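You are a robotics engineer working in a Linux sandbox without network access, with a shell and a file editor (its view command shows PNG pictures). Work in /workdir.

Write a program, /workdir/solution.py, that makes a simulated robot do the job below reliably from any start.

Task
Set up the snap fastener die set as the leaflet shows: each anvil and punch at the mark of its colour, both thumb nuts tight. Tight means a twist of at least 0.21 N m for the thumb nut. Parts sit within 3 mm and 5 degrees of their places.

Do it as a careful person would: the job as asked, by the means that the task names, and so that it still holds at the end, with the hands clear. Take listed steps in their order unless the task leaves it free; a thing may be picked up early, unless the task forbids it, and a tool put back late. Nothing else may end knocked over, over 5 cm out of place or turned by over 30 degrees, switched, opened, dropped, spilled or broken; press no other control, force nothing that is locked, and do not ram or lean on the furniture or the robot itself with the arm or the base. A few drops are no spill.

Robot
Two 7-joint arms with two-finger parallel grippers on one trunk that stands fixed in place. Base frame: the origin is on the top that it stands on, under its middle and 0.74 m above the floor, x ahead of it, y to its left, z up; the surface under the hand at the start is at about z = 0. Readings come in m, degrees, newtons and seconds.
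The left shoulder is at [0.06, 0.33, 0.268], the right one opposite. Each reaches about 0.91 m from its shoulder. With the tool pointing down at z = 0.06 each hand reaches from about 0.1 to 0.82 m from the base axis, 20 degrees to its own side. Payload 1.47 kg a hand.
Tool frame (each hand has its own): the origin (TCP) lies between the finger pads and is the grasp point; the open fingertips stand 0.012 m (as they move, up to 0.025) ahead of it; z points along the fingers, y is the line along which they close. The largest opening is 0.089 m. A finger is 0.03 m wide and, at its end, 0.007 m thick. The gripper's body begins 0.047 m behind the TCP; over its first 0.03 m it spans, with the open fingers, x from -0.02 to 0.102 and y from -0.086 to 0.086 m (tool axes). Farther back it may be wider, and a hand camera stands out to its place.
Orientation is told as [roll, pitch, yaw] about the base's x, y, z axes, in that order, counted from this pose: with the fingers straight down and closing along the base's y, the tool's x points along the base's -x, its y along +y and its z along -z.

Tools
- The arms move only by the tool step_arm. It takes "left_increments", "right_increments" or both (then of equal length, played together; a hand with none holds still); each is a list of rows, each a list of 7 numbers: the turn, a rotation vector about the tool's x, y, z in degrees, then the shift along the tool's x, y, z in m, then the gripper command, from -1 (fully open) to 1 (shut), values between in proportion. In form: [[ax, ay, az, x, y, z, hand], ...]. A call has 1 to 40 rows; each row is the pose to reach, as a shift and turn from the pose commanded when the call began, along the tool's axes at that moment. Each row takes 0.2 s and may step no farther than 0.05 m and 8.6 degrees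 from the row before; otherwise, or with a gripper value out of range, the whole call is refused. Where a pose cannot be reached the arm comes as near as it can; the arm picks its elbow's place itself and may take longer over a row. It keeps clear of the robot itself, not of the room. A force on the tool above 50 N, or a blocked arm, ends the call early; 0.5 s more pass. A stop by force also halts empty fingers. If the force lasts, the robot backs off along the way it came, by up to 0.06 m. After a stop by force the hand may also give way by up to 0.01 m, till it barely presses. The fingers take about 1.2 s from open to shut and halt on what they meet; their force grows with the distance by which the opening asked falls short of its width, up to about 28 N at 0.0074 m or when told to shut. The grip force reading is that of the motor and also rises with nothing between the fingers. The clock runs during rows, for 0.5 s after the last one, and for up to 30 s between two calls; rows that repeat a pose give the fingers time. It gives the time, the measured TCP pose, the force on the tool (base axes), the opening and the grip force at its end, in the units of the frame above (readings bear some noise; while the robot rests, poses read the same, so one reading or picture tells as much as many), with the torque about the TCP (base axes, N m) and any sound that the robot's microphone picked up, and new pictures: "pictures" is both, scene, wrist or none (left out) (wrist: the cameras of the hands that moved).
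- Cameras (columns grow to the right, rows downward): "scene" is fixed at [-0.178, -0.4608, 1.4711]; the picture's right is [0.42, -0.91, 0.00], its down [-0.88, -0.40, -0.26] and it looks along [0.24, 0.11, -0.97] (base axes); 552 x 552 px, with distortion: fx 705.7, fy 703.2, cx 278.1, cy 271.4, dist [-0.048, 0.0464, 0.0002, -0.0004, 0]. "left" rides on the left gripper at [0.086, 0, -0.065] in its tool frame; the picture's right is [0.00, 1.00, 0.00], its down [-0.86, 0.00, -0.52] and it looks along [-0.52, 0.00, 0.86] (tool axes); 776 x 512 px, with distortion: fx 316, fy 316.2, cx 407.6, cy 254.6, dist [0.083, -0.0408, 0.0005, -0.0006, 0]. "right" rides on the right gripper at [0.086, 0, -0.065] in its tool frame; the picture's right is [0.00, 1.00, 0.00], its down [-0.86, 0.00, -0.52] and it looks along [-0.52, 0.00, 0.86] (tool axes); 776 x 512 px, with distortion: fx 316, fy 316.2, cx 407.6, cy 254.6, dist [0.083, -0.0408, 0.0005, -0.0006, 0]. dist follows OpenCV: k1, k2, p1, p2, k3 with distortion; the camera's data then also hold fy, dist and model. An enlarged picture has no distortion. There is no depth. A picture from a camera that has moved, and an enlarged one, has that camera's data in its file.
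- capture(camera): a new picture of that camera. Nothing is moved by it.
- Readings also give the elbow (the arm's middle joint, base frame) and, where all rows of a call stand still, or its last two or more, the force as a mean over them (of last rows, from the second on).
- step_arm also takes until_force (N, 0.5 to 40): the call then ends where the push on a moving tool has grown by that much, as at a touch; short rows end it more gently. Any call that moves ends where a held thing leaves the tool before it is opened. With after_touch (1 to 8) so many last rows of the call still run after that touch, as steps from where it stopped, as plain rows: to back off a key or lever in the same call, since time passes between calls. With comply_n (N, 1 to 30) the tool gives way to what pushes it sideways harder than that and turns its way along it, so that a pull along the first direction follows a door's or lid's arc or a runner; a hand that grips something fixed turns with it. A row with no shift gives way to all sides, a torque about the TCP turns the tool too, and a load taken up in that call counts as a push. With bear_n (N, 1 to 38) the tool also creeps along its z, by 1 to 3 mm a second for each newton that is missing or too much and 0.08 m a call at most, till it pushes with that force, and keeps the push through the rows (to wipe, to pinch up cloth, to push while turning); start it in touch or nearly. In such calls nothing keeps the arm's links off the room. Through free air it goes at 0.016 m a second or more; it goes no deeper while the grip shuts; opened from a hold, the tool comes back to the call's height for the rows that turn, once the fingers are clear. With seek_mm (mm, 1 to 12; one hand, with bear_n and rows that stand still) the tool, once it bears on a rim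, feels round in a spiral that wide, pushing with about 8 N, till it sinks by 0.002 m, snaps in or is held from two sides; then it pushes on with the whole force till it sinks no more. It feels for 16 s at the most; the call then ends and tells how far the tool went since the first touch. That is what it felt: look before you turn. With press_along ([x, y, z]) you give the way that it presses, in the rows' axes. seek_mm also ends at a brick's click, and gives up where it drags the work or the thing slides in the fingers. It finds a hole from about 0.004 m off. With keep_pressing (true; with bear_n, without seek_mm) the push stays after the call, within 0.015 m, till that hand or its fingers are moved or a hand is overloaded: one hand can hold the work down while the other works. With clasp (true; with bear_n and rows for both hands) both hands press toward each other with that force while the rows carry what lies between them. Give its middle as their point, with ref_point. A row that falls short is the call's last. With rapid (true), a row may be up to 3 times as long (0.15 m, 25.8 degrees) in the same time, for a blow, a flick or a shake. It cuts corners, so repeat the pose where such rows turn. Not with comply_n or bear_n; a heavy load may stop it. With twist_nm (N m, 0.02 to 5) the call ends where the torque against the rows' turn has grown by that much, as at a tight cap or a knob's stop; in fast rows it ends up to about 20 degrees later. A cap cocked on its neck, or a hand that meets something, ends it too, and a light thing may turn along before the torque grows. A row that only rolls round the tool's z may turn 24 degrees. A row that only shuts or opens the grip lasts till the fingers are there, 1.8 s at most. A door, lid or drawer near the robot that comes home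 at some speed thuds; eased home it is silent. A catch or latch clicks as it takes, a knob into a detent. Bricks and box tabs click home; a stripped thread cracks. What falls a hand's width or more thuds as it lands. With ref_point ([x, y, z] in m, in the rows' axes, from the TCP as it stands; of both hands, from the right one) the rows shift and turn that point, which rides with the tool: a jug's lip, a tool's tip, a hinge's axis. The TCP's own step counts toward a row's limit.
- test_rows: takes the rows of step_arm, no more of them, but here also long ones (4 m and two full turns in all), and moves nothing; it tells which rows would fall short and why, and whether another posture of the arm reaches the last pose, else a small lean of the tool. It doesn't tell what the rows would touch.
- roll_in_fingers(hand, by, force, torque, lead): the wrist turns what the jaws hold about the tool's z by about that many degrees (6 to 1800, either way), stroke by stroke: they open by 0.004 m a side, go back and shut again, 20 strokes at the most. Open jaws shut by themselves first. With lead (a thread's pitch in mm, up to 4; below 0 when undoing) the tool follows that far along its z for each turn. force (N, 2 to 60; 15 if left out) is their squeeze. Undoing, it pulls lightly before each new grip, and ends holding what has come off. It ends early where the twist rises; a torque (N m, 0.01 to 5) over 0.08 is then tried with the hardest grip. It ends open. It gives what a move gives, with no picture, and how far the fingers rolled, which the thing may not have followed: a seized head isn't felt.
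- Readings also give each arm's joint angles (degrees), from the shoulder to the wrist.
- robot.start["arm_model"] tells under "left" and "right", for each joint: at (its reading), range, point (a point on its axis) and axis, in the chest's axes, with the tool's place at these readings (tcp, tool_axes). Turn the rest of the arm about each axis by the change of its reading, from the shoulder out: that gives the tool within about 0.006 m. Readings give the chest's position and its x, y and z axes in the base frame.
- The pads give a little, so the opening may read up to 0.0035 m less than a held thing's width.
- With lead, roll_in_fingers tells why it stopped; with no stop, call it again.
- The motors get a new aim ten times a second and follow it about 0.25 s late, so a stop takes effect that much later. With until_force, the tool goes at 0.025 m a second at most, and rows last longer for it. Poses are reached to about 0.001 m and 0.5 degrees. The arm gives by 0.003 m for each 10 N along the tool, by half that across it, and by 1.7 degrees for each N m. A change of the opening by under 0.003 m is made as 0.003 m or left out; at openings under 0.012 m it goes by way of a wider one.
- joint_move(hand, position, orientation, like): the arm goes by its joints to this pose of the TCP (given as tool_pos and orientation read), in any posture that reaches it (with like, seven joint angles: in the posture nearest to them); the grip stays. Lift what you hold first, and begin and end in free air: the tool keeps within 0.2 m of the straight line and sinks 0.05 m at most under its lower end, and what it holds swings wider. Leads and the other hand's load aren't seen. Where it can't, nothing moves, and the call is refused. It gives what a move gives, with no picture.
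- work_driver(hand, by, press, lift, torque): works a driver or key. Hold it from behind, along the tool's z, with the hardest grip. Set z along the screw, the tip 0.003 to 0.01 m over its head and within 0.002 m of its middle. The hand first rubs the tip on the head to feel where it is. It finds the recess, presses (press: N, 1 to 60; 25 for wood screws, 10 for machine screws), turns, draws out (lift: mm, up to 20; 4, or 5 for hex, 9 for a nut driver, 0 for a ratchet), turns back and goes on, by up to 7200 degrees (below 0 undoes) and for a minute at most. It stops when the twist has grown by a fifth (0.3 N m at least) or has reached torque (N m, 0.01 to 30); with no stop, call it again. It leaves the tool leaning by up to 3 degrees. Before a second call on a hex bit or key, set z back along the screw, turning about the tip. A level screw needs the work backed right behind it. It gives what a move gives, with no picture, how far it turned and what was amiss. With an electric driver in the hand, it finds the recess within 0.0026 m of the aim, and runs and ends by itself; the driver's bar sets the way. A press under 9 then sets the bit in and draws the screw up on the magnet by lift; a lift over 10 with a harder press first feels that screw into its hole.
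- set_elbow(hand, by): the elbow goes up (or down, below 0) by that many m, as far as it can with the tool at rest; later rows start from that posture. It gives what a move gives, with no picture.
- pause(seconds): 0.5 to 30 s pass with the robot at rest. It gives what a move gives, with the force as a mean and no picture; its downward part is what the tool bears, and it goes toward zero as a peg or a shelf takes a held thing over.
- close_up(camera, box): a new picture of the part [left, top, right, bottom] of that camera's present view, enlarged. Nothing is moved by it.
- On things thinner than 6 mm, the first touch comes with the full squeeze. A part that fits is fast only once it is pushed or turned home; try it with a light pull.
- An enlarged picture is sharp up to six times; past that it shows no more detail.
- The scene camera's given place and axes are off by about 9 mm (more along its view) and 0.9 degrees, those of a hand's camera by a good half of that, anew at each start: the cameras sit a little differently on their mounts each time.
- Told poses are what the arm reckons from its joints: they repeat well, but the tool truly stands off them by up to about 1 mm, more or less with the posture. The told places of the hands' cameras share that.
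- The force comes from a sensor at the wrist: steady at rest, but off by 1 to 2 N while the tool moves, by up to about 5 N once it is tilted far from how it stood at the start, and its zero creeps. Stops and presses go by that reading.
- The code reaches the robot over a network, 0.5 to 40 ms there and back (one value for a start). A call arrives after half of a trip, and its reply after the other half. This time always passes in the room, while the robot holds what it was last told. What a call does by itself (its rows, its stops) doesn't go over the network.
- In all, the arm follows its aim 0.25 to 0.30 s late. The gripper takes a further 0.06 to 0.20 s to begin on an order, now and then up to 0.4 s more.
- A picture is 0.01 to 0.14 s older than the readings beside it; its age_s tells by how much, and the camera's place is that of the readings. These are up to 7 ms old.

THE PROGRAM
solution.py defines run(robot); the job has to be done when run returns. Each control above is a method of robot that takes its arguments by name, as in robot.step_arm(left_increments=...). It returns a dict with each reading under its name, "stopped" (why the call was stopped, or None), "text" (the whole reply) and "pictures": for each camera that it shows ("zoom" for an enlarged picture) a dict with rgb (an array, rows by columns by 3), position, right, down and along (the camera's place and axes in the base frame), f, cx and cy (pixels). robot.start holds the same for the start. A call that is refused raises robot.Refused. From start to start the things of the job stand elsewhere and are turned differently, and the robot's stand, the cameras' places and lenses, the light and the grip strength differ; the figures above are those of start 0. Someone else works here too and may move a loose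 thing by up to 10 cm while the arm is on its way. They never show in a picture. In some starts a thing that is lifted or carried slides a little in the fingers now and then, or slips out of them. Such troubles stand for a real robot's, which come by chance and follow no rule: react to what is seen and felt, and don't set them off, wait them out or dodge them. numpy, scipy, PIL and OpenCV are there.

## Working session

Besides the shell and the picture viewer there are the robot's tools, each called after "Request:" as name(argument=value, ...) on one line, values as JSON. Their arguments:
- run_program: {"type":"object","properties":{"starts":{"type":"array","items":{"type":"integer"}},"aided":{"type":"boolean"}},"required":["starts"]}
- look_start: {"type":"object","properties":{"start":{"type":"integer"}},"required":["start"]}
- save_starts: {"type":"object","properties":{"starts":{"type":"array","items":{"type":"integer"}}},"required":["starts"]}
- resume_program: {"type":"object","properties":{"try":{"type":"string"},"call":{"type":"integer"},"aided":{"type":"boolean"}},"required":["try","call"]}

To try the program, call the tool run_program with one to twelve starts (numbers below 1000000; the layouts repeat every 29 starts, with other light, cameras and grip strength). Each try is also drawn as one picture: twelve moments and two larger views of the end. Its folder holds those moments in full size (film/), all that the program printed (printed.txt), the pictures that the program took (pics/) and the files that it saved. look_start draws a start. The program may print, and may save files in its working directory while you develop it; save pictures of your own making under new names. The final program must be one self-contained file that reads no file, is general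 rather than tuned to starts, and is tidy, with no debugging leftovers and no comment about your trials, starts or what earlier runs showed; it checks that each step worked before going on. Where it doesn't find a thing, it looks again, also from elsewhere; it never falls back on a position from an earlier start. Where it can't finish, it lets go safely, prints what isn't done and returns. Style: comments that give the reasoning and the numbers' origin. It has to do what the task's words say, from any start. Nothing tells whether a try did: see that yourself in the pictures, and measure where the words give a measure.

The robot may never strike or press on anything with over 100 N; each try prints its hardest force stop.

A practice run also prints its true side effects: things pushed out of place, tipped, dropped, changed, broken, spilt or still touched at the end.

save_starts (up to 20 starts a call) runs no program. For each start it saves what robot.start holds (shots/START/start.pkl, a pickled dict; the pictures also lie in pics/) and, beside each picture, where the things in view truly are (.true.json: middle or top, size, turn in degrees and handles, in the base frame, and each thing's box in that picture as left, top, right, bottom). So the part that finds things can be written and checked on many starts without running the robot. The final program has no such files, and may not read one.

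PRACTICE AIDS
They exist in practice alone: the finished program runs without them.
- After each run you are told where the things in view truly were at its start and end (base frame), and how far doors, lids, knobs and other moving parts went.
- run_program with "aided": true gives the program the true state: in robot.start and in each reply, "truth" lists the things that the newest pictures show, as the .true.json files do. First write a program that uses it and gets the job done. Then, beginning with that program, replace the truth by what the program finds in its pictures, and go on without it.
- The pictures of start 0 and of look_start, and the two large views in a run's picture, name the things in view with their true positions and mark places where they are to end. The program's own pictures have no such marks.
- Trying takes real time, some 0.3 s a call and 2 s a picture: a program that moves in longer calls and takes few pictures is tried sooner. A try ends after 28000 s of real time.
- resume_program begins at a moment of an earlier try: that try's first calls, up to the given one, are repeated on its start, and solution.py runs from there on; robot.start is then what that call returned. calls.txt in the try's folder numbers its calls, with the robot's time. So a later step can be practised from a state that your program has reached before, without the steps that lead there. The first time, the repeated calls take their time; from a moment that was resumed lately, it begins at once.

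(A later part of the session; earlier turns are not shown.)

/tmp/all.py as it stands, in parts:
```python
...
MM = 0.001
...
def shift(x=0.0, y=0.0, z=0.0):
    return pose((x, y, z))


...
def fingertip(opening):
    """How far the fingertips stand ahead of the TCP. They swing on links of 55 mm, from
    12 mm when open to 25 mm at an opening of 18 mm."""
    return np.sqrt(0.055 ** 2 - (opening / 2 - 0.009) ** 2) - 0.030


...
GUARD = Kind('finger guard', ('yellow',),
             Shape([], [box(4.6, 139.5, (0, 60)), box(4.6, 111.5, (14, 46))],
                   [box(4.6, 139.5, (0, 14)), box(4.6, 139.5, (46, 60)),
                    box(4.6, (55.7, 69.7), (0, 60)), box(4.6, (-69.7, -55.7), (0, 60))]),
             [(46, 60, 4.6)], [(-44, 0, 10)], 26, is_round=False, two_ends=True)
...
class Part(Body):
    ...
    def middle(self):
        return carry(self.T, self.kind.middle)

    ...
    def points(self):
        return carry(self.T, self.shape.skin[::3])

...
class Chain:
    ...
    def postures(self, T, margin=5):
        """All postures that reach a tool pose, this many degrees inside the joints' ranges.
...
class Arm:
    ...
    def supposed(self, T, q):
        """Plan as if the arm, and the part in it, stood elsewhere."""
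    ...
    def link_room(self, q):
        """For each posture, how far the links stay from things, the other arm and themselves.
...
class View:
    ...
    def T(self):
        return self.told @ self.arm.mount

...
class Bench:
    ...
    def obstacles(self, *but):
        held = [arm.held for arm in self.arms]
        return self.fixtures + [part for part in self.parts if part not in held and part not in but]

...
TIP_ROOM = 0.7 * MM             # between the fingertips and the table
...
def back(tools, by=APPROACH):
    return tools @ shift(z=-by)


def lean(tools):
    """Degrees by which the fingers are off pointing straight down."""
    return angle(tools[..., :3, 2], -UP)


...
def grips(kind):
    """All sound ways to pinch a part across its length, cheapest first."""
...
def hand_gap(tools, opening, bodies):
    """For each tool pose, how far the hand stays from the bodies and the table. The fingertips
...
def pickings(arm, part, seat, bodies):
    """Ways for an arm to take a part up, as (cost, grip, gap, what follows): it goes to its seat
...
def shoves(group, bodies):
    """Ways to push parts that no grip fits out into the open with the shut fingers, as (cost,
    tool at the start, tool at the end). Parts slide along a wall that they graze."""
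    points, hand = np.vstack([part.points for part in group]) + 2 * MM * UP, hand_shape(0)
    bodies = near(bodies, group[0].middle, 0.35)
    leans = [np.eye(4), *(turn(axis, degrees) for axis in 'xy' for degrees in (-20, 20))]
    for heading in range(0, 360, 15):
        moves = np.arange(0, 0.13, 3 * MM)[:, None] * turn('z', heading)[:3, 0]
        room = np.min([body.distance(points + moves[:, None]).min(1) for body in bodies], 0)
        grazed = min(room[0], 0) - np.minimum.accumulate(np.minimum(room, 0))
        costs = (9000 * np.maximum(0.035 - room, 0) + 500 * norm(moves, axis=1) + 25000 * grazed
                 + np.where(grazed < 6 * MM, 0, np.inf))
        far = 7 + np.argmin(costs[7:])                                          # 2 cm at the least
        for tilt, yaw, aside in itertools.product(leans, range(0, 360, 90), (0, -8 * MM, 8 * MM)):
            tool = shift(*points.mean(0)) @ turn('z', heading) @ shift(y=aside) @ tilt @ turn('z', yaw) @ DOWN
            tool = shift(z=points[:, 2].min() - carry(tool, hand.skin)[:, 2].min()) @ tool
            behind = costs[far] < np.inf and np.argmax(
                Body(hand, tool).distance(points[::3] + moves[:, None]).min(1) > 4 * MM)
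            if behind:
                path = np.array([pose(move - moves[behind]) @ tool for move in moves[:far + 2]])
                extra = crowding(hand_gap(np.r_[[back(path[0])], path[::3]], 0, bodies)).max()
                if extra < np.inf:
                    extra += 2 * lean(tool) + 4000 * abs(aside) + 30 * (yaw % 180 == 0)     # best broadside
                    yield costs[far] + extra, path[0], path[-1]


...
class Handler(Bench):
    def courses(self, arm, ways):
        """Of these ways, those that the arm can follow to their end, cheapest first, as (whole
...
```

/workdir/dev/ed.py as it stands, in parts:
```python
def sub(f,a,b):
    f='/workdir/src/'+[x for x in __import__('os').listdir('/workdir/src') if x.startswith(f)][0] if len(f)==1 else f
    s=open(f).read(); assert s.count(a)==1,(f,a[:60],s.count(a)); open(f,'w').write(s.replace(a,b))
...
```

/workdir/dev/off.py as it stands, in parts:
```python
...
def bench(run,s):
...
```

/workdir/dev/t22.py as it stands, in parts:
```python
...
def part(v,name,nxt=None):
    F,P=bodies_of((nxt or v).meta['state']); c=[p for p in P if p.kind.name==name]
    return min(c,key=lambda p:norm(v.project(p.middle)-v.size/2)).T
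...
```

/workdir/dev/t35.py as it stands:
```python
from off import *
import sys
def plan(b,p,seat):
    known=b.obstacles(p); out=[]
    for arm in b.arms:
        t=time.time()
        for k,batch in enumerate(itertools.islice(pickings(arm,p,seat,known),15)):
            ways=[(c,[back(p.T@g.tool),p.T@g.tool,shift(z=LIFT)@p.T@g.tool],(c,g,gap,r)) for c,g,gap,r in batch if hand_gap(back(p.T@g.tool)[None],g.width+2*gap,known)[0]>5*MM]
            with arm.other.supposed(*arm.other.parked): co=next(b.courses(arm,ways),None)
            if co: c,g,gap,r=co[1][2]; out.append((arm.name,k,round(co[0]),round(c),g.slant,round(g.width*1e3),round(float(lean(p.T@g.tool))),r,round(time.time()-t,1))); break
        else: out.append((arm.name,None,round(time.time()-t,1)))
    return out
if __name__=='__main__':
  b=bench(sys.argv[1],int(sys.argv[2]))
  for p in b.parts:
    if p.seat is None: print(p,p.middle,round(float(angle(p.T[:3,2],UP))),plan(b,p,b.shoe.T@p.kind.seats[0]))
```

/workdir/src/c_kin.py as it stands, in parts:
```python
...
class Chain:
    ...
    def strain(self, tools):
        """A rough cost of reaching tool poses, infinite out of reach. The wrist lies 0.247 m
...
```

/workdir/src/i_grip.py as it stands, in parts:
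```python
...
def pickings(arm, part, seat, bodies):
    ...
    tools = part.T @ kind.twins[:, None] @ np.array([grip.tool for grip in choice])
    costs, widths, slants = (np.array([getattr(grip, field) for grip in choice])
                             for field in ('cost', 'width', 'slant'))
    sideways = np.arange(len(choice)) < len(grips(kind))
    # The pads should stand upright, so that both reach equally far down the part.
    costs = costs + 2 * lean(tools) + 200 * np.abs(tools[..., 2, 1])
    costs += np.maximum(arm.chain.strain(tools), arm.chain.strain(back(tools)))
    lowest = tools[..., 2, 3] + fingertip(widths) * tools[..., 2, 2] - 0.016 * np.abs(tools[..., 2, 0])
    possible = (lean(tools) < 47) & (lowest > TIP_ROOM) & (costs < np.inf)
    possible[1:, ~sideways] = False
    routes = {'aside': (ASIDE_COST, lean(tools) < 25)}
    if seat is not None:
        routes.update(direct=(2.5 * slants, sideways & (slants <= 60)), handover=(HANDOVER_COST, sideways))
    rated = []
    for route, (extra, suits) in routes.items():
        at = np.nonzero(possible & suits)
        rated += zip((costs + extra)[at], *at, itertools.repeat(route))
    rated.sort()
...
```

```bash
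cd /workdir/dev && cat ed.py | head -20; python3 - <<'E'
from ed import *
sub('i',"""    possible = (lean(tools) < 47) & (lowest > TIP_ROOM) & (costs < np.inf)
""","""    # On a thing that lies flat a fit's error can use up the tips' room; the grasp restores it.
    possible = (lean(tools) < 47) & (lowest > min(TIP_ROOM, part.middle[2] - 3 * MM)) & (costs < np.inf)
""")
E
for c in 771 782 802 834 847 877 920; do python3 t35.py 027_start14 $c; done; cat run_tip.py; cat run_work.py
```

```text
def sub(f,a,b):
    f='/workdir/src/'+[x for x in __import__('os').listdir('/workdir/src') if x.startswith(f)][0] if len(f)==1 else f
    s=open(f).read(); assert s.count(a)==1,(f,a[:60],s.count(a)); open(f,'w').write(s.replace(a,b))
def between(f,a,b,new):
    f='/workdir/src/'+[x for x in __import__('os').listdir('/workdir/src') if x.startswith(f)][0]
    s=open(f).read(); assert s.count(a)==1,(f,a,s.count(a)); i=s.index(a); j=s.index(b,i+1) if b else len(s); open(f,'w').write(s[:i]+new+s[j:])
yellow finger guard [0.23 0.28 0.  ] 89 [('left', None, 0.2), ('right', None, 2.1)]
yellow finger guard [0.23 0.28 0.  ] 89 [('left', None, 0.2), ('right', None, 2.1)]
yellow finger guard [0.22 0.3  0.  ] 89 [('left', None, 0.2), ('right', None, 2.1)]
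yellow finger guard [0.2 0.3 0. ] 89 [('left', None, 0.2), ('right', None, 2.2)]
yellow finger guard [0.2 0.3 0. ] 89 [('left', None, 0.2), ('right', None, 2.1)]
yellow finger guard [0.2  0.28 0.  ] 89 [('left', None, 0.2), ('right', None, 2.2)]
yellow finger guard [0.19 0.29 0.  ] 89 [('left', None, 0.2), ('right', None, 2.6)]

_TIP={'cloth fence':[85],'guide plate':[120],'finger guard':[60],'thumb nut':[130,130]}
_insert=Handler.insert
def insert(self,arm,number):
    p=arm.held
    if _TIP.get(p.kind.name):
        roll=_TIP[p.kind.name].pop()
        places=[np.array([x,self.shoe.T[1,3]+y,0.01]) for x in (0.2,0.26,0.32,0.38) for y in np.arange(-0.45,0.46,0.05)]
        places=sorted(places,key=lambda q:-min(min(b.distance(q[None])[0] for b in self.obstacles()),0.12)+0.05*norm(q-arm.chain.shoulder))[:3]
        for less in (0,15,30):
            tools=np.array([shift(*q[:2],z)@turn('z',yaw)@turn('y',s*(roll-less))@shift(*-p.kind.middle)@inv(arm.grasp) for q in places for z in (0.08,0.11,0.14) for yaw in range(0,360,45) for s in (-1,1)])
            try: arm.travel_to_any(tools,1500*tools[:,2,3])
            except NoWay: continue
            log('!! TEST DROP',p,arm.T[:3,3],roll-less)
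            arm.set_opening(arm.width+0.03); arm.set_opening(0)
            raise Trouble('test drop')
    return _insert(self,arm,number)
Handler.insert=insert

def run(robot):
    ck=CK if robot.start["t"]>1 else None
    if ck:
        s0=pickle.load(open(os.path.dirname(ck)+'/start.pkl','rb'))
        for k in s0: robot.start.setdefault(k,s0[k])
    pickle.dump({k:v for k,v in robot.start.items() if k not in('pictures','truth')},open('start.pkl','wb'))
    b=Fitter(robot); _B.append(b)
    try:
        if ck: restore(b,pickle.load(open(ck,'rb')))
        else: b.survey()
        b.assemble()
    except Exception:
        log(traceback.format_exc()); checkpoint(b,'failed')
    b.stand_clear()
    log('END', [(k.name,n) for k,n in b.due()]); print('due',[(k.name,n) for k,n in b.due()])

def run(robot):
    ck=CK if robot.start["t"]>1 else None
    if ck:
        s0=pickle.load(open(os.path.dirname(ck)+'/start.pkl','rb'))
        for k in s0: robot.start.setdefault(k,s0[k])
    pickle.dump({k:v for k,v in robot.start.items() if k not in('pictures','truth')},open('start.pkl','wb'))
    b=Fitter(robot); _B.append(b)
    try:
        if ck: restore(b,pickle.load(open(ck,'rb')))
        else: b.survey()
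        b.assemble()
    except Exception:
        log(traceback.format_exc()); checkpoint(b,'failed')
    b.stand_clear()
    log('END', [(k.name,n) for k,n in b.due()]); print('due',[(k.name,n) for k,n in b.due()])
```

```bash
cd /workdir/dev && cat > t40.py <<'E'
from off import *
b=bench('027_start14',782)
p=[p for p in b.parts if p.seat is None][0]
known=b.obstacles(p); seat=b.shoe.T@GUARD.seats[0]
print(b.shoe.T)
for arm in b.arms:
    print(arm.name)
    for k,batch in enumerate(itertools.islice(pickings(arm,p,seat,known),4)):
        print(k,len(batch))
        for c,g,gap,r in batch[:6]:
            t=p.T@g.tool
            print('  ',round(c),r,g.slant,round(g.width*1e3),gap,t[:3,3],lean(t).round(),hand_gap(back(t)[None],g.width+2*gap,known), arm.chain.strain(t[None]))
    W=[g for g in grips(GUARD) if g.width>0.03]
    n=0
    for g in W:
        for tw in GUARD.twins:
            t=p.T@tw@g.tool
            low=t[2,3]+fingertip(g.width)*t[2,2]-0.016*np.abs(t[2,0])
            if lean(t)<47 and low>-0.0008 and n<8:
                n+=1
                print(round(g.cost),t[:3,3],t[:3,0],lean(t).round(),low*1e3,arm.chain.strain(t[None]),arm.chain.strain(back(t)[None]),hand_gap(shift(z=0.003)@t[None],g.width+0.014,[]))
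E
python3 t40.py; cat ../src/c_kin.py
```

```text
[[ 1.    0.    0.    0.29]
 [-0.    1.    0.   -0.16]
 [ 0.    0.    1.    0.02]
 [ 0.    0.    0.    1.  ]]
left
74 [0.21 0.28 0.02] [ 0.08  1.   -0.  ] 1.0 -0.20221502249090456 [inf] [inf] [0.01]
74 [0.21 0.28 0.02] [-0.08 -1.    0.  ] 1.0 -0.20221502249090462 [inf] [inf] [0.01]
78 [0.2  0.27 0.02] [ 0.08  1.   -0.  ] 1.0 -0.18057225213851624 [inf] [inf] [0.01]
78 [0.21 0.29 0.02] [-0.08 -1.    0.  ] 1.0 -0.22385779284329294 [inf] [inf] [0.01]
78 [0.21 0.29 0.02] [ 0.08  1.   -0.  ] 1.0 -0.22385779284329288 [inf] [inf] [0.01]
78 [0.2  0.27 0.02] [-0.08 -1.    0.  ] 1.0 -0.1805722521385163 [inf] [inf] [0.01]
79 [0.21 0.28 0.02] [ 0.08  1.   -0.  ] 1.0 1.297479312797222 [inf] [inf] [0.01]
79 [0.21 0.28 0.02] [-0.08 -1.    0.  ] 1.0 1.2974793127972217 [inf] [inf] [0.01]
right
0 6
   407 handover 90 60 0.007 [0.2  0.24 0.02] 1.0 [0.06] [0.]
   407 handover 90 60 0.007 [0.21 0.32 0.02] 1.0 [0.06] [0.]
   460 handover 90 60 0.007 [0.2  0.25 0.02] 10.0 [0.06] [0.]
   460 handover 90 60 0.007 [0.2  0.25 0.02] 10.0 [0.06] [0.]
   463 handover 90 60 0.007 [0.2  0.24 0.02] 10.0 [0.06] [0.]
   463 handover 90 60 0.007 [0.2  0.24 0.02] 10.0 [0.06] [0.]
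1 6
   605 aside 90 60 0.007 [0.21 0.28 0.02] 1.0 [0.06] [0.]
   605 aside 90 60 0.007 [0.21 0.28 0.02] 1.0 [0.06] [0.]
   646 aside 90 60 0.007 [0.21 0.29 0.02] 10.0 [0.06] [0.]
   646 aside 90 60 0.007 [0.21 0.29 0.02] 10.0 [0.06] [0.]
   659 aside 90 60 0.007 [0.2  0.26 0.02] 10.0 [0.06] [0.]
   659 aside 90 60 0.007 [0.2  0.26 0.02] 10.0 [0.06] [0.]
74 [0.21 0.28 0.02] [ 0.08  1.   -0.  ] 1.0 -0.20221502249090456 [0.] [0.] [0.01]
74 [0.21 0.28 0.02] [-0.08 -1.    0.  ] 1.0 -0.20221502249090462 [0.] [0.] [0.01]
78 [0.2  0.27 0.02] [ 0.08  1.   -0.  ] 1.0 -0.18057225213851624 [0.] [0.] [0.01]
78 [0.21 0.29 0.02] [-0.08 -1.    0.  ] 1.0 -0.22385779284329294 [0.] [0.] [0.01]
78 [0.21 0.29 0.02] [ 0.08  1.   -0.  ] 1.0 -0.22385779284329288 [0.] [0.] [0.01]
78 [0.2  0.27 0.02] [-0.08 -1.    0.  ] 1.0 -0.1805722521385163 [0.] [0.] [0.01]
79 [0.21 0.28 0.02] [ 0.08  1.   -0.  ] 1.0 1.297479312797222 [0.] [0.] [0.01]
79 [0.21 0.28 0.02] [-0.08 -1.    0.  ] 1.0 1.2974793127972217 [0.] [0.] [0.01]


# ---------------------------------------------------------------------------------------------
# The arm's kinematics, from the joint axes that the robot tells.
# ---------------------------------------------------------------------------------------------

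def spin(axis, radians):
    """Rotation matrices about one axis, for an array of angles."""
    K, radians = np.cross(np.eye(3), axis), np.asarray(radians)[..., None, None]
    return np.eye(3) + np.sin(radians) * K + (1 - np.cos(radians)) * (K @ K)


def times(R, v):
    return (R @ v[..., None])[..., 0]


def spin_between(axis, a, b):
    """The angle about the axis that takes a to b."""
    return np.arctan2(np.cross(a, b) @ axis, np.sum(a * b, -1) - (a @ axis) * (b @ axis))


def spin_until(axis, a, b, product, branch):
    """The angle about the axis at which a has this dot product with b; NaN if none has."""
    fixed = (a @ axis) * (b @ axis)
    size = np.hypot(np.cross(a, b) @ axis, np.sum(a * b, -1) - fixed)
    with np.errstate(invalid='ignore', divide='ignore'):
        return spin_between(axis, a, b) + branch * np.arccos((product - fixed) / size)


class Chain:
    """Seven joints; the first three meet in the shoulder, the fifth and sixth in the wrist."""

    def __init__(self, model, chest):
        self.at, self.range = np.array(model['at']), np.array(model['range'])
        self.range[5, 0] = 5        # the wrist is singular when straight, so it stays bent one way
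        self.points = carry(chest, model['point'])
        self.axes = unit(np.array(model['axis']) @ chest[:3, :3].T)
        self.tool = chest @ pose(model['tcp'], np.transpose(model['tool_axes']))
        shoulder, _, upper, elbow, wrist, _, flange = self.points
        self.shoulder = shoulder
        bend = elbow + self.axes[4] * ((wrist - elbow) @ self.axes[4])
        bend = wrist + elbow - bend
        # Balls along the links, as (link, middle, radius); the radii are read off pictures.
        runs = [(0, shoulder * (1, 1, 0.15), shoulder, 5, 0.052),
                (1, shoulder - 0.04 * self.axes[1], shoulder + 0.04 * self.axes[1], 3, 0.06),
                (3, shoulder, upper, 6, 0.055),
                (3, elbow - 0.04 * self.axes[3], elbow + 0.04 * self.axes[3], 3, 0.055),
                (4, elbow, bend, 2, 0.055), (4, bend, wrist, 7, 0.05),
                (6, wrist - 0.025 * self.axes[5], wrist + 0.025 * self.axes[5], 2, 0.05),
                (6, wrist, flange + 0.097 * unit(flange - self.tool[:3, 3]), 3, 0.048),
                (7, flange, flange + 0.05 * unit(flange - self.tool[:3, 3]), 2, 0.043)]
        balls = [(link, middle, radius) for link, a, b, count, radius in runs
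                 for middle in np.linspace(a, b, count)]
        self.link, self.middles, self.radii = (np.array(column) for column in zip(*balls))

    def forward(self, q):
        """The tool's poses and the middles of the links' balls, for a stack of postures."""
        q = np.radians(np.atleast_2d(q) - self.at)
        frames = [np.tile(np.eye(4), (len(q), 1, 1))]
        for point, axis, radians in zip(self.points, self.axes, q.T):
            step = frames[0].copy()
            step[:, :3, :3] = spin(axis, radians)
            step[:, :3, 3] = point - step[:, :3, :3] @ point
            frames.append(frames[-1] @ step)
        links = np.stack(frames, 1)[:, self.link]
        return frames[7] @ self.tool, times(links[..., :3, :3], self.middles) + links[..., :3, 3]

    def postures(self, T, margin=5):
        """All postures that reach a tool pose, this many degrees inside the joints' ranges.

        The last joint is stepped through its range. That fixes the wrist, whose distance from
        the shoulder gives the elbow; the others follow in closed form, with two branches each
        for the fifth and the second joint."""
        a, (shoulder, elbow, wrist, flange) = self.axes, self.points[[0, 3, 4, 6]]
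        last, *branches = np.meshgrid(np.arange(*self.range[6], 3.0), *[(-1, 1)] * 3)
        t7, (b2, b4, b5) = np.radians(last.ravel() - self.at[6]), [b.ravel() for b in branches]
        moved = T @ inv(self.tool)
        R6 = moved[:3, :3] @ spin(a[6], -t7)
        v = carry(moved, flange + spin(a[6], -t7) @ (wrist - flange)) - shoulder
        fore, upper = wrist - elbow, elbow - shoulder
        t4 = spin_until(a[3], fore, upper, (np.sum(v * v, -1) - fore @ fore - upper @ upper) / 2, b4)
        R4 = spin(a[3], t4)
        u, sixth = upper + R4 @ fore, R6 @ a[5]
        t5 = spin_until(a[4], a[5], times(R4.swapaxes(1, 2), u), np.sum(sixth * v, -1), b5)
        R5 = R4 @ spin(a[4], t5)

        def frame(first, second):
            third = unit(np.cross(first, second))
            return np.stack([unit(first), np.cross(third, unit(first)), third], -1)

        R3 = frame(v, sixth) @ frame(u, R5 @ a[5]).swapaxes(1, 2)
        t6 = spin_between(a[5], a[6], (R3 @ R5).swapaxes(1, 2) @ R6 @ a[6])
        t2 = spin_until(a[1], a[2], a[0], R3 @ a[2] @ a[0], b2)
        t1 = spin_between(a[0], spin(a[1], t2) @ a[2], R3 @ a[2])
        t3 = spin_between(a[2], a[1], (spin(a[0], t1) @ spin(a[1], t2)).swapaxes(1, 2) @ R3 @ a[1])
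        q = self.at + np.degrees(np.stack([t1, t2, t3, t4, t5, t6, t7], -1))
        middle = self.range.mean(1)
        q = (q - middle + 180) % 360 - 180 + middle
        return q[self.slack(q) > margin]

    def slack(self, q):
        """How many degrees the nearest joint limit is away."""
        return np.minimum(q - self.range[:, 0], self.range[:, 1] - q).min(-1)

    def strain(self, tools):
        """A rough cost of reaching tool poses, infinite out of reach. The wrist lies 0.247 m
        behind the TCP and 0.076 m off its axis. With the elbow folded up it is 0.16 m from the
        shoulder, and with the arm straight 0.635 m."""
        shoulder = times(tools[..., :3, :3].swapaxes(-1, -2), self.shoulder - tools[..., :3, 3])
        x, y, z = np.moveaxis(shoulder, -1, 0)
        span = np.hypot(np.hypot(x, y) - 0.076, z + 0.247)
        spare = np.minimum(span - 0.16, 0.635 - span)
        return np.where(spare > 0, 2000 * np.maximum(0.04 - spare, 0), np.inf)

    def follow(self, q, T):
        """The posture that a straight move from q to T ends in, or None if it leaves a range.
        Like the arm itself, it moves the joints as little as it can."""
        q = np.array(q, float)
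        for _ in range(40):
            tools = self.forward(q + np.r_[[np.zeros(7)], 0.05 * np.eye(7)])[0]
            miss = difference(tools[0], T) * (0.3, 0.3, 0.3, 1, 1, 1)
            if norm(miss) < 0.3 * MM:
                return q
            D = inv(tools[0]) @ tools[1:]
            J = np.c_[0.3 * D[:, [2, 0, 1], [1, 2, 0]], D[:, :3, 3]].T / 0.05
            step = J.T @ np.linalg.solve(J @ J.T + 1e-8 * np.eye(6), miss)
            q += step * min(1, 6 / np.abs(step).max())
            if self.slack(q) < 1.5:
                break
        return None
```

```bash
cd /workdir && cat src/d_arm.py; cat src/h_bench.py | sed -n 1,140p
```

```text
WIDE = 0.0888                   # the largest opening
CAMERA = np.array([0.086, 0, -0.065])


def viewpoint(point, distance, slant, heading):
    """The tool pose from which the camera sees a point, this many degrees off the plumb line,
    looking toward this heading. The line of sight is 24 degrees off the tool's z, which is near
    the picture's middle and between the open fingers."""
    T = turn('yz', 24 - slant, heading) @ DOWN
    return shift(*(point - carry(T, CAMERA + distance * carry(turn('y', -24), UP)))) @ T


class Arm:
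    """One arm: its readings, the pose last commanded, and moves that keep clear of things."""

    def __init__(self, robot, name, obstacles):
        self.robot, self.name, self.obstacles = robot, name, obstacles
        start = robot.start
        chest = pose(start['chest position'], np.transpose(start['chest axes']))
        self.chain = Chain(start['arm_model'][name], chest)
        self.side = np.sign(self.chain.shoulder[1])
        self.other = None
        self.held = self.grasp = None       # the part in the fingers, and its pose in the tool
        self.rest = None                    # a pose in which that part would rest on the table
        self.width = 0.0                    # how wide the part is between the pads
        self.command = -1.0
        self.mount = np.eye(4)              # the camera's true pose in its told one
        self.shoe = None                    # the shoe's pose as this arm reckons it
        self.white = None                   # the table's colour in this camera
        self.read(start)
        self.aim = self.T                   # the pose last commanded
        self.parked = self.T, self.q

    def read(self, reply):
        def get(key):
            return np.array(reply[f'{self.name}_{key}'])

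        self.stand(shift(*get('tool_pos')) @ turn('xyz', *get('orientation')) @ DOWN, get('joint angles'))
        self.opening = float(get('opening'))
        self.force, self.torque = get('ft_force'), get('wrist_torque')  # DEV

    def stand(self, T, q):
        self.T, self.q = T, q
        if self.held:
            self.held.T = T @ self.grasp

    @property
    def is_out(self):
        """Whether the hand is out to its own side, where it is parked."""
        return bool(self.T[1, 3] * self.side > 0.6)

    @contextlib.contextmanager
    def supposed(self, T, q):
        """Plan as if the arm, and the part in it, stood elsewhere."""
        real = self.T, self.q
        self.stand(T, q)
        try:
            yield
        finally:
            self.stand(*real)

    def call(self, control, **arguments):
        try:
            reply = getattr(self.robot, control)(**arguments)
        except self.robot.Refused as refusal:
            log('   refused', control, self.name, refusal, self.q, arguments.get('like') and np.array(arguments['like']), self.T[:3, 3], arguments.get('position'))  # DEV
            raise NoWay(f'{control} was refused: {refusal}') from refusal
        log_call(self, control, arguments, reply)  # DEV
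        if f'{self.name}_tool_pos' in reply:
            self.read(reply)
            self.other.read(reply)
        return reply

    def rows(self, T, step=0.04, rest=0):
        """Rows for a straight move from the commanded pose."""
        move = difference(self.aim, T)
        move[:3] = np.degrees(move[:3])
        count = int(np.clip(np.ceil(max(norm(move[3:]) / step, norm(move[:3]) / 8)), 1, 40 - rest))
        shares = np.r_[np.arange(1, count + 1) / count, np.ones(rest)]
        return {f'{self.name}_increments': [[*(move * s).tolist(), self.command] for s in shares]}

    def slide(self, T, step=0.04, rest=0, **options):
        """A straight move. Returns why it was stopped, if it was."""
        move = difference(self.aim, T)
        stopped = self.call('step_arm', **self.rows(T, step, rest), **options)['stopped']
        if stopped and 'until_force' in options:        # the command stays on the move's line
            share = difference(self.aim, self.T)[3:] @ move[3:] / (move[3:] @ move[3:] + 1e-12)
            T = self.aim @ nudge(share * move)
        # The arm sticks within about 0.6 mm of its aim, so the aim is the better guess of what
        # the next rows count from, unless the move ended somewhere else.
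        miss = difference(T, self.T)
        self.aim = T if norm(miss[3:]) < 1.5 * MM and norm(miss[:3]) < np.radians(1) else self.T
        return stopped

    def set_opening(self, opening):
        self.command = float(np.clip(1 - 2 * opening / WIDE, -1, 1))
        self.slide(self.aim, rest=1)

    def hand(self, camera=True, wider=0):
        return hand_shape(round(((self.width if self.held else self.opening) + wider) / MM), camera)

    def skin(self):
        """Points on the hand and on what it holds, in the tool's frame."""
        held = [carry(self.grasp, self.held.shape.skin)] if self.held else []
        return np.vstack([self.hand().skin, *held])

    def holds(self):
        """Whether the opening is that of the part; the pads give by up to 3.5 mm."""
        return max(self.width - 4.5 * MM, MM) < self.opening < self.width + 2.5 * MM

    def link_room(self, q):
        """For each posture, how far the links stay from things, the other arm and themselves.
        The robot's own guard halts a hand up to 35 mm from the other arm and 17 mm from its own
        base, so most of that much is no room."""
        tools, balls = self.chain.forward(q)
        link, radii = self.chain.link, self.chain.radii
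        moving = link > 1
        room = (clearance(self.obstacles(), balls[:, moving]) - radii[moving]).min(1)
        other_tool, other_balls = self.other.chain.forward(self.other.q)
        gaps = norm(balls[:, :, None] - other_balls[:, None], axis=-1) - radii[:, None] - radii
        other_hand = Body(self.other.hand(), other_tool[0]).distance(balls) - radii
        own = (norm(balls[:, link > 4, None] - balls[:, None, link < 2], axis=-1)
               - radii[link > 4, None] - radii[link < 2])
        # The hand against both arms' links, in the tool's frame.
        near = np.concatenate([balls[:, link < 5], np.broadcast_to(other_balls, balls.shape)], 1)
        kept = np.r_[(radii + 0.01 * (link < 2))[link < 5], radii + 0.03 * (link < 7)]
        hand = self.hand().distance(carry(inv(tools), near)) - kept
        return np.min([room, gaps.min((1, 2)) - 0.02, other_hand.min(1) - 0.01, own.min((1, 2)),
                       hand.min(1)], 0)

    def hand_room(self, tools):
        """For each tool pose, how far the hand and what it holds stay from things."""
        bodies = self.obstacles() + [Body(self.other.hand(), self.other.T)]
        bodies += [self.other.held] if self.other.held else []
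        return clearance(bodies, carry(tools, self.skin())).min(-1)

    def options(self, tools, costs=0, margin=8):
        """The ways to take one of these tool poses, cheapest first, as (cost, tool, posture).
        The cost is in degrees of joint travel. Nearness to a joint limit or to a thing counts as
        further travel; so do a low elbow and a twisted upper arm."""
        found = []
        for T, extra in zip(tools, np.broadcast_to(costs, len(tools))):
            q = self.chain.postures(T, margin)
            cost = norm((q - self.q) * (1, 1, 1, 1, 0.7, 0.7, 0.4), axis=1) + extra
            cost += 4 * np.maximum(35 - self.chain.slack(q), 0) + np.maximum(np.abs(q[:, 2]) - 60, 0)
            found += [(cost[i], T, q[i]) for i in np.argsort(cost)[:36:2]]
        good = []
        for batch in batches(sorted(found, key=lambda option: option[0]), 150):
            cost, tools, q = (np.array(column) for column in zip(*batch))
            room = self.link_room(q)
            elbow = self.chain.forward(q)[1][:, self.chain.link == 4][:, 0, 2]
            cost += 3000 * np.maximum(0.04 - room, 0) + 600 * np.maximum(0.52 - elbow, 0)
            good += [(cost[i], tools[i], q[i]) for i in np.nonzero(room > 0.008)[0]]
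            if len(good) > 60:
                break
        return sorted(good, key=lambda option: option[0])

    def way_is_clear(self, a, b):
        q = np.linspace(a, b, 3 + int(np.abs(b - a).max() / 3))
        if self.link_room(q[1:-1]).min() < min(0.008, self.link_room(a)[0] - MM):
            return False
        tools = self.chain.forward(q)[0]
        gone = norm(tools[:, :3, 3] - tools[[0, -1], None, :3, 3], axis=-1)
        # The hand keeps 2 cm from known things, and 7 cm over the table for the sake of unknown
        # ones. Near the way's ends it needs no more than it has there.
        return all(np.all(room >= np.minimum(usual, (0.7 * room[[0, -1], None] - MM + 0.2 * gone).min(0)))
                   for room, usual in ((self.hand_room(tools), 0.02),
                                       (carry(tools, self.skin())[..., 2].min(1), 0.07)))

    def route(self, goal):
        """Postures that lead to the goal in straight joint moves: direct, or by way of higher
        places, or by way of postures scattered about the middle."""
        def raised(q, by):
            higher = self.chain.follow(q, shift(z=by) @ self.chain.forward(q)[0][0])
            return [] if higher is None else [higher]

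        scatter = np.random.default_rng(0).normal(size=(150, 7)) * np.linspace(8, 50, 150)[:, None]
        detours = [[], *([a] for a in (self.q + goal) / 2 + scatter if self.chain.slack(a) > 5)]
        for height, tries in ((0, 1), (0.05, 1), (0.12, 8), (0.2, 8), (0.1, 150), (0, 150)):
            first, last = (raised(q, height) if height else [] for q in (self.q, goal))
            for detour in detours[:tries]:
                stops = [self.q, *first, *detour, *last, goal]
                legs = sorted(zip(stops, stops[1:]), key=lambda leg: -norm(leg[1] - leg[0]))
                if all(self.way_is_clear(*leg) for leg in legs):
                    return stops
        raise NoWay(f'no clear way for the {self.name} arm')

    def swing(self, T, q):
        """A short move by the joints. Returns why it was stopped, if it was. Beside the robot's
        own body joint_move keeps a wider berth than rows do, so what it refuses is gone in rows."""
        angles = Rotation.from_matrix((T @ DOWN)[:3, :3]).as_euler('xyz', degrees=True)
        try:
            stopped = self.call('joint_move', hand=self.name, position=T[:3, 3].tolist(),
                                orientation=angles.tolist(), like=q.tolist())['stopped']
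            self.aim = self.T if stopped else T
            return stopped
        except NoWay:
            between = np.linspace(self.q, q, 2 + int(np.abs(q - self.q).max() / 20))[1:-1]
            for tool in [*self.chain.forward(between)[0], T]:
                if stopped := self.slide(tool, step=0.025):
                    return stopped
                if norm((self.T - tool)[:3, 3]) > 5 * MM:
                    raise

    def travel(self, T, goal):
        """A move through free air by the joints, in legs short enough to be taken straight."""
        stops = self.route(goal)
        postures = [q for a, b in zip(stops, stops[1:])
                    for q in np.linspace(a, b, 2 + int(np.abs(b - a)[:6].max() / 45))[1:]
                    if self.chain.slack(q) > 2]
        for q, tool in zip(postures, [*self.chain.forward(postures)[0][:-1], T]):
            stopped = self.swing(tool, q)
            if self.held and not self.holds():
                raise Trouble('it has slipped out')
            if stopped:
                raise Trouble(f'the {self.name} arm was stopped: {stopped}')
            log_posture(self, q)  # DEV
            if np.abs(self.q - q).max() > 30:
                raise NoWay(f'the {self.name} arm has taken another posture')

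    def travel_to_any(self, tools, costs=0):
        """Go to the cheapest of these tool poses that is clear of things and can be got to."""
        tools = np.array(tools)
        clear = self.hand_room(tools) > 0.015
        failure = NoWay(f'the {self.name} arm cannot reach there')
        for _, T, q in self.options(tools[clear], (costs + np.zeros(len(tools)))[clear])[:60:12]:
            try:
                return self.travel(T, q)
            except NoWay as trouble:
                failure = trouble
        raise failure

    def picture(self, points=None):
        """A picture from this hand's camera: its whole view, or enlarged about some points."""
        if points is None:
            picture = self.call('capture', camera=self.name)['pictures'][self.name]
            if self.white is None:
                self.white = np.median(picture['rgb'].reshape(-1, 3), 0).astype(np.float32)
            self.whole = View(picture, self)
            keep(self.whole, 'whole')  # DEV
            return self.whole
        pixels = self.whole.project(carry(self.whole.tool @ inv(self.T), points))
        size = self.whole.size
        # Enlarging is sharp up to six times.
        span = size * np.clip(np.max((1.15 * np.ptp(pixels, axis=0) + 20) / size), 1 / 6, 1)
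        corner = np.clip((pixels.max(0) + pixels.min(0) - span) / 2, 0, size - span)
        reply = self.call('close_up', camera=self.name, box=[int(v) for v in (*corner, *corner + span)])
        keep(View(reply['pictures']['zoom'], self), 'zoom', truth=reply.get('truth'))  # DEV
        return View(reply['pictures']['zoom'], self)


# ---------------------------------------------------------------------------------------------
# The bench: what is known of the table, and the looks that keep it up to date.
# ---------------------------------------------------------------------------------------------

HEADINGS = np.arange(-180, 180, 20)


class Bench:
    def __init__(self, robot):
        self.fixtures, self.parts = [STAND, UNSEEN], []
        self.shoe = self.marks = None
        self.arms = [Arm(robot, name, self.obstacles) for name in ('left', 'right')]
        self.arms[0].other, self.arms[1].other = self.arms[::-1]
        self.chance = np.random.default_rng(0)

    def obstacles(self, *but):
        held = [arm.held for arm in self.arms]
        return self.fixtures + [part for part in self.parts if part not in held and part not in but]

    def park(self, arm):
        """Out to its own side and high above the table, where it hides and hinders nothing."""
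        place = np.array([0.16, 0.62 * arm.side, 0.33])
        if norm(arm.T[:3, 3] - place) > 0.01:
            arm.travel_to_any([shift(*place) @ turn('z', -yaw * arm.side) @ DOWN for yaw in (120, 150)])
            arm.parked = arm.T, arm.q

    def use(self, arm):
        """Clear the way for one arm. The two reckon the shoe's place up to 1.5 mm apart."""
        self.park(arm.other)
        if arm.shoe is not None:
            self.place_shoe(arm.shoe)
        return arm

    def place_shoe(self, T):
        change = T @ inv(self.shoe.T)
        for body in [self.shoe, *(part for part in self.parts if part.seat is not None)]:
            body.T = change @ body.T

    def arms_for(self, point):
        """Both arms, the one better placed for this point first. Right beside its own base an
        arm is cramped, and a parked one is woken only for a real gain."""
        def cost(arm):
            distance = norm((point - arm.chain.shoulder)[:2])
            return max(distance, 0.6 - 2 * distance) + 0.12 * arm.is_out

        return sorted(self.arms, key=cost)

    def overview(self, arm, x, y):
        """A whole picture from 0.42 m above a point, the fingers toward the far side if it may be."""
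        self.use(arm).travel_to_any([viewpoint(np.array([x, y, 0]), 0.42, 8, h) for h in HEADINGS],
                                    np.abs(HEADINGS))
        return arm.picture()

    def overviews(self, places):
        """Overviews of those places (x, y) that an arm can get above."""
        views = []
        for x, y in places:
            for arm in self.arms_for(np.array([x + 0.15, y, 0])):
                with contextlib.suppress(Trouble):
                    views.append(self.overview(arm, x, y))
                    break
        return views

    def calibrate(self, arm):
        """Find the shoe, and look at it from all sides to learn where this hand's camera sits."""
        views, found = [], None
        for y in (self.shoe.T[1, 3] if self.shoe else 0, -0.15, 0.15, -0.3, 0.3):
            with contextlib.suppress(Trouble):
                views.append(self.overview(arm, 0.25, y))
                if found := spot_shoe(views[-1]):
                    break
        if not found:
            raise Trouble('the shoe is not to be seen')
        middle, sightings = found[0][:3, 3], []
        aside = np.arange(-45, 46, 15)
        for heading, slant in ((0, 20), (90, 35), (180, 20), (270, 35), (45, 15), (315, 15), (135, 15),
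                               (225, 15), (0, 35), (90, 15), (270, 15)):
            with contextlib.suppress(Trouble):
                arm.travel_to_any([viewpoint(middle, 0.3, slant, heading + h) for h in aside], 2 * abs(aside))
                view = arm.picture(cuboid(middle, (0.075, 0.15, 0.01)))
                if found := spot_shoe(view):
                    sightings.append((view, inv(view.T) @ found[0]))
                    self.marks = found[1]
            if len(sightings) >= 4:
                shoe, misfits = calibrate(arm, sightings)
                log(arm.name, 'shoe', shoe[:3, 3], 'misfit', misfits.max(), self.marks)  # DEV
                if misfits.max() < 1.5 * MM:        # the tool itself is off by up to 1 mm
                    arm.shoe, self.shoe = shoe, self.shoe or Body(SHOE, shoe)
                    return views
                if len(sightings) > 4:
                    del sightings[np.argmax(misfits)]
        raise Trouble(f'the {arm.name} camera could not be calibrated')

    def survey_places(self, scatter=0.0):
        """Places from which the table is seen to 0.6 m either side of the shoe, left side first."""
        places = [(0.42, 0.08), (0.42, 0.33), (0.2, 0.33), (0.2, -0.2), (0.2, -0.42), (0.42, -0.42),
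                  (0.42, -0.17)]
        return places + self.chance.uniform(-scatter, scatter, (7, 2)) + (0, self.shoe.T[1, 3])

    def survey(self):
        """Calibrate both cameras and find everything on the table."""
        left, right = self.arms
        with contextlib.suppress(Trouble):
            self.park(right)
        views = self.calibrate(left) + self.overviews(self.survey_places()[:3])
        views += self.calibrate(right) + self.overviews(self.survey_places()[3:])
        while not (leaflet := find_leaflet(views)):
            if len(views) > 25:
                raise Trouble('the leaflet is not to be seen')
            views += self.overviews(self.survey_places(0.08))
        self.fixtures = [STAND, self.shoe, leaflet, Body(WALL, shift(leaflet.T[0, 3]))]
        for shape in RACKS[::-1]:
            guesses = long_patches(views, 'wood', 0.85 * shape.high[2], 0.15, [leaflet])
            T = best_fit(shape, 'wood', guesses, views, self.fixtures)
            self.fixtures += [] if T is None else [Body(shape, T)]
        self.find_missing(views)

    def look_closely(self, middle, points):
        """Enlarged pictures of these points: two, from 45 degrees apart, as far as that can be had.
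        What hides the middle counts most, a long thing is best seen from its side, and chance
        keeps a second look from repeating the first."""
        screens = [body for body in self.obstacles() if body.distance(middle[None]) > 3 * MM]
        targets = [some[clearance(screens, some) > 0] for some in (points, cuboid(middle, 8 * MM))]
        screens += [Balls(*(array[arm.chain.link < 2] for array in (arm.chain.middles, arm.chain.radii)))
                    for arm in self.arms]
        stands = ((0.24, 5), (0.24, 18), (0.24, 30), (0.24, 45), (0.32, 25), (0.32, 55))
        tools = np.array([viewpoint(middle, distance + 0.4 * np.ptp(points, axis=0).max(), slant, heading)
                          for distance, slant in stands for heading in HEADINGS])
        eyes = carry(tools, [CAMERA])[:, 0]
        costs = self.chance.uniform(0, 40, len(tools)) + 500 * norm(eyes - middle, axis=1)
        spreads, axes = np.linalg.eigh(np.cov(points.T))
        costs += 400 * (1 - spreads[1] / spreads[2]) * (unit(eyes - middle) @ axes[:, 2]) ** 2
        for some, weight in zip(targets, (300, 900)):
            hidden = [np.any([body.hides(some, eye) for body in screens], 0).sum() for eye in eyes]
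            costs += weight * np.array(hidden) / max(len(some), 1)
        views = []
        for arm in self.arms_for(middle):
            with contextlib.suppress(Trouble):
```

```bash
cd /workdir/dev && cat > t40.py <<'E'
from off import *
b=bench('027_start14',782)
p=[p for p in b.parts if p.seat is None][0]
known=b.obstacles(p); seat=b.shoe.T@GUARD.seats[0]
arm=b.arms[1]
batch=next(pickings(arm,p,seat,known))
with arm.other.supposed(*arm.other.parked):
  for c,g,gap,r in batch:
    t=p.T@g.tool
    for tt in (back(t),t):
        q=arm.chain.postures(tt,8)
        print(t[:3,3],len(q), len(q) and arm.link_room(q).max())
T0=p.T.copy()
for d in ((0.02,0),(0.04,0),(0.06,0),(0.1,0),(0,-0.05),(0,-0.1),(0.05,-0.05),(0,0.08)):
    p.T=shift(*d)@T0
    import t35
    print(d,t35.plan(b,p,seat))
E
python3 t40.py
```

```text
[0.2  0.24 0.02] 52 -0.006060984134674069
[0.2  0.24 0.02] 50 -0.0017740703821182147
[0.21 0.32 0.02] 28 -0.006055679321289059
[0.21 0.32 0.02] 25 -0.001771388173103322
[0.2  0.25 0.02] 58 -0.001774338603019704
[0.2  0.25 0.02] 56 -0.0017756499052047625
[0.2  0.25 0.02] 44 -7.509082555770541e-05
[0.2  0.25 0.02] 43 0.0009041227698326215
[0.2  0.24 0.02] 31 -0.005891572833061215
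[0.2  0.24 0.02] 30 -0.0017523966431617632
[0.2  0.24 0.02] 46 -0.005889590978622433
[0.2  0.24 0.02] 44 -0.001771686196327199
(0.02, 0) [('left', None, 0.0), ('right', None, 2.2)]
(0.04, 0) [('left', None, 0.0), ('right', 0, 635, 407, 90, 60, 1, 'handover', 2.1)]
(0.06, 0) [('left', None, 0.0), ('right', 0, 582, 407, 90, 60, 1, 'handover', 2.1)]
(0.1, 0) [('left', 0, 613, 460, 90, 60, 1, 'handover', 2.1), ('right', 0, 574, 407, 90, 60, 1, 'handover', 2.1)]
(0, -0.05) [('left', None, 0.0), ('right', None, 2.2)]
(0, -0.1) [('left', None, 0.0), ('right', None, 0.7)]
(0.05, -0.05) [('left', 0, 654, 503, 90, 60, 10, 'handover', 0.4), ('right', 0, 571, 407, 90, 60, 1, 'handover', 2.1)]
(0, 0.08) [('left', None, 0.0), ('right', None, 2.1)]
```

```bash
cd /workdir/dev && python3 - <<'E'
from ed import *
sub('i',"""    tool at the start, tool at the end). Parts slide along a wall that they graze.\"\"\"
""","""    tool at the start, tool at the end). Parts slide along a wall that they graze. Short of
    x = 0.27 m the arms' own bases get in a wide-open hand's way.\"\"\"
""")
sub('i',"""                 + np.where(grazed < 6 * MM, 0, np.inf))
""","""                 + 2000 * np.maximum(0.27 - points[:, 0].mean() - moves[:, 0], 0)
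                 + np.where(grazed < 6 * MM, 0, np.inf))
""")
E
cat > t40.py <<'E'
from off import *
for ck in (782,877):
  b=bench('027_start14',ck)
  p=[p for p in b.parts if p.seat is None][0]
  ways=sorted([(c,[back(s),s,e,back(e)],None) for c,s,e in shoves([p],b.obstacles(p))],key=lambda w:w[0])
  print(len(ways))
  for n in (40,150):
    for arm in b.arms:
      with arm.other.supposed(*arm.other.parked):
        co=next(b.courses(arm,ways[:n]),None)
        print(n,arm.name,co and (round(co[0]),round(co[1][0]),co[1][1][1][:3,3],co[1][1][2][:3,3],lean(co[1][1][1])))
E
python3 t40.py
```

```text
1130
40 left None
40 right None
150 left (338, 177, array([0.16, 0.2 , 0.03]), array([0.23, 0.32, 0.03]), np.float64(19.999999999999993))
150 right (347, 177, array([0.16, 0.2 , 0.03]), array([0.23, 0.32, 0.03]), np.float64(19.999999999999993))
1192
40 left None
40 right None
150 left None
150 right None
```

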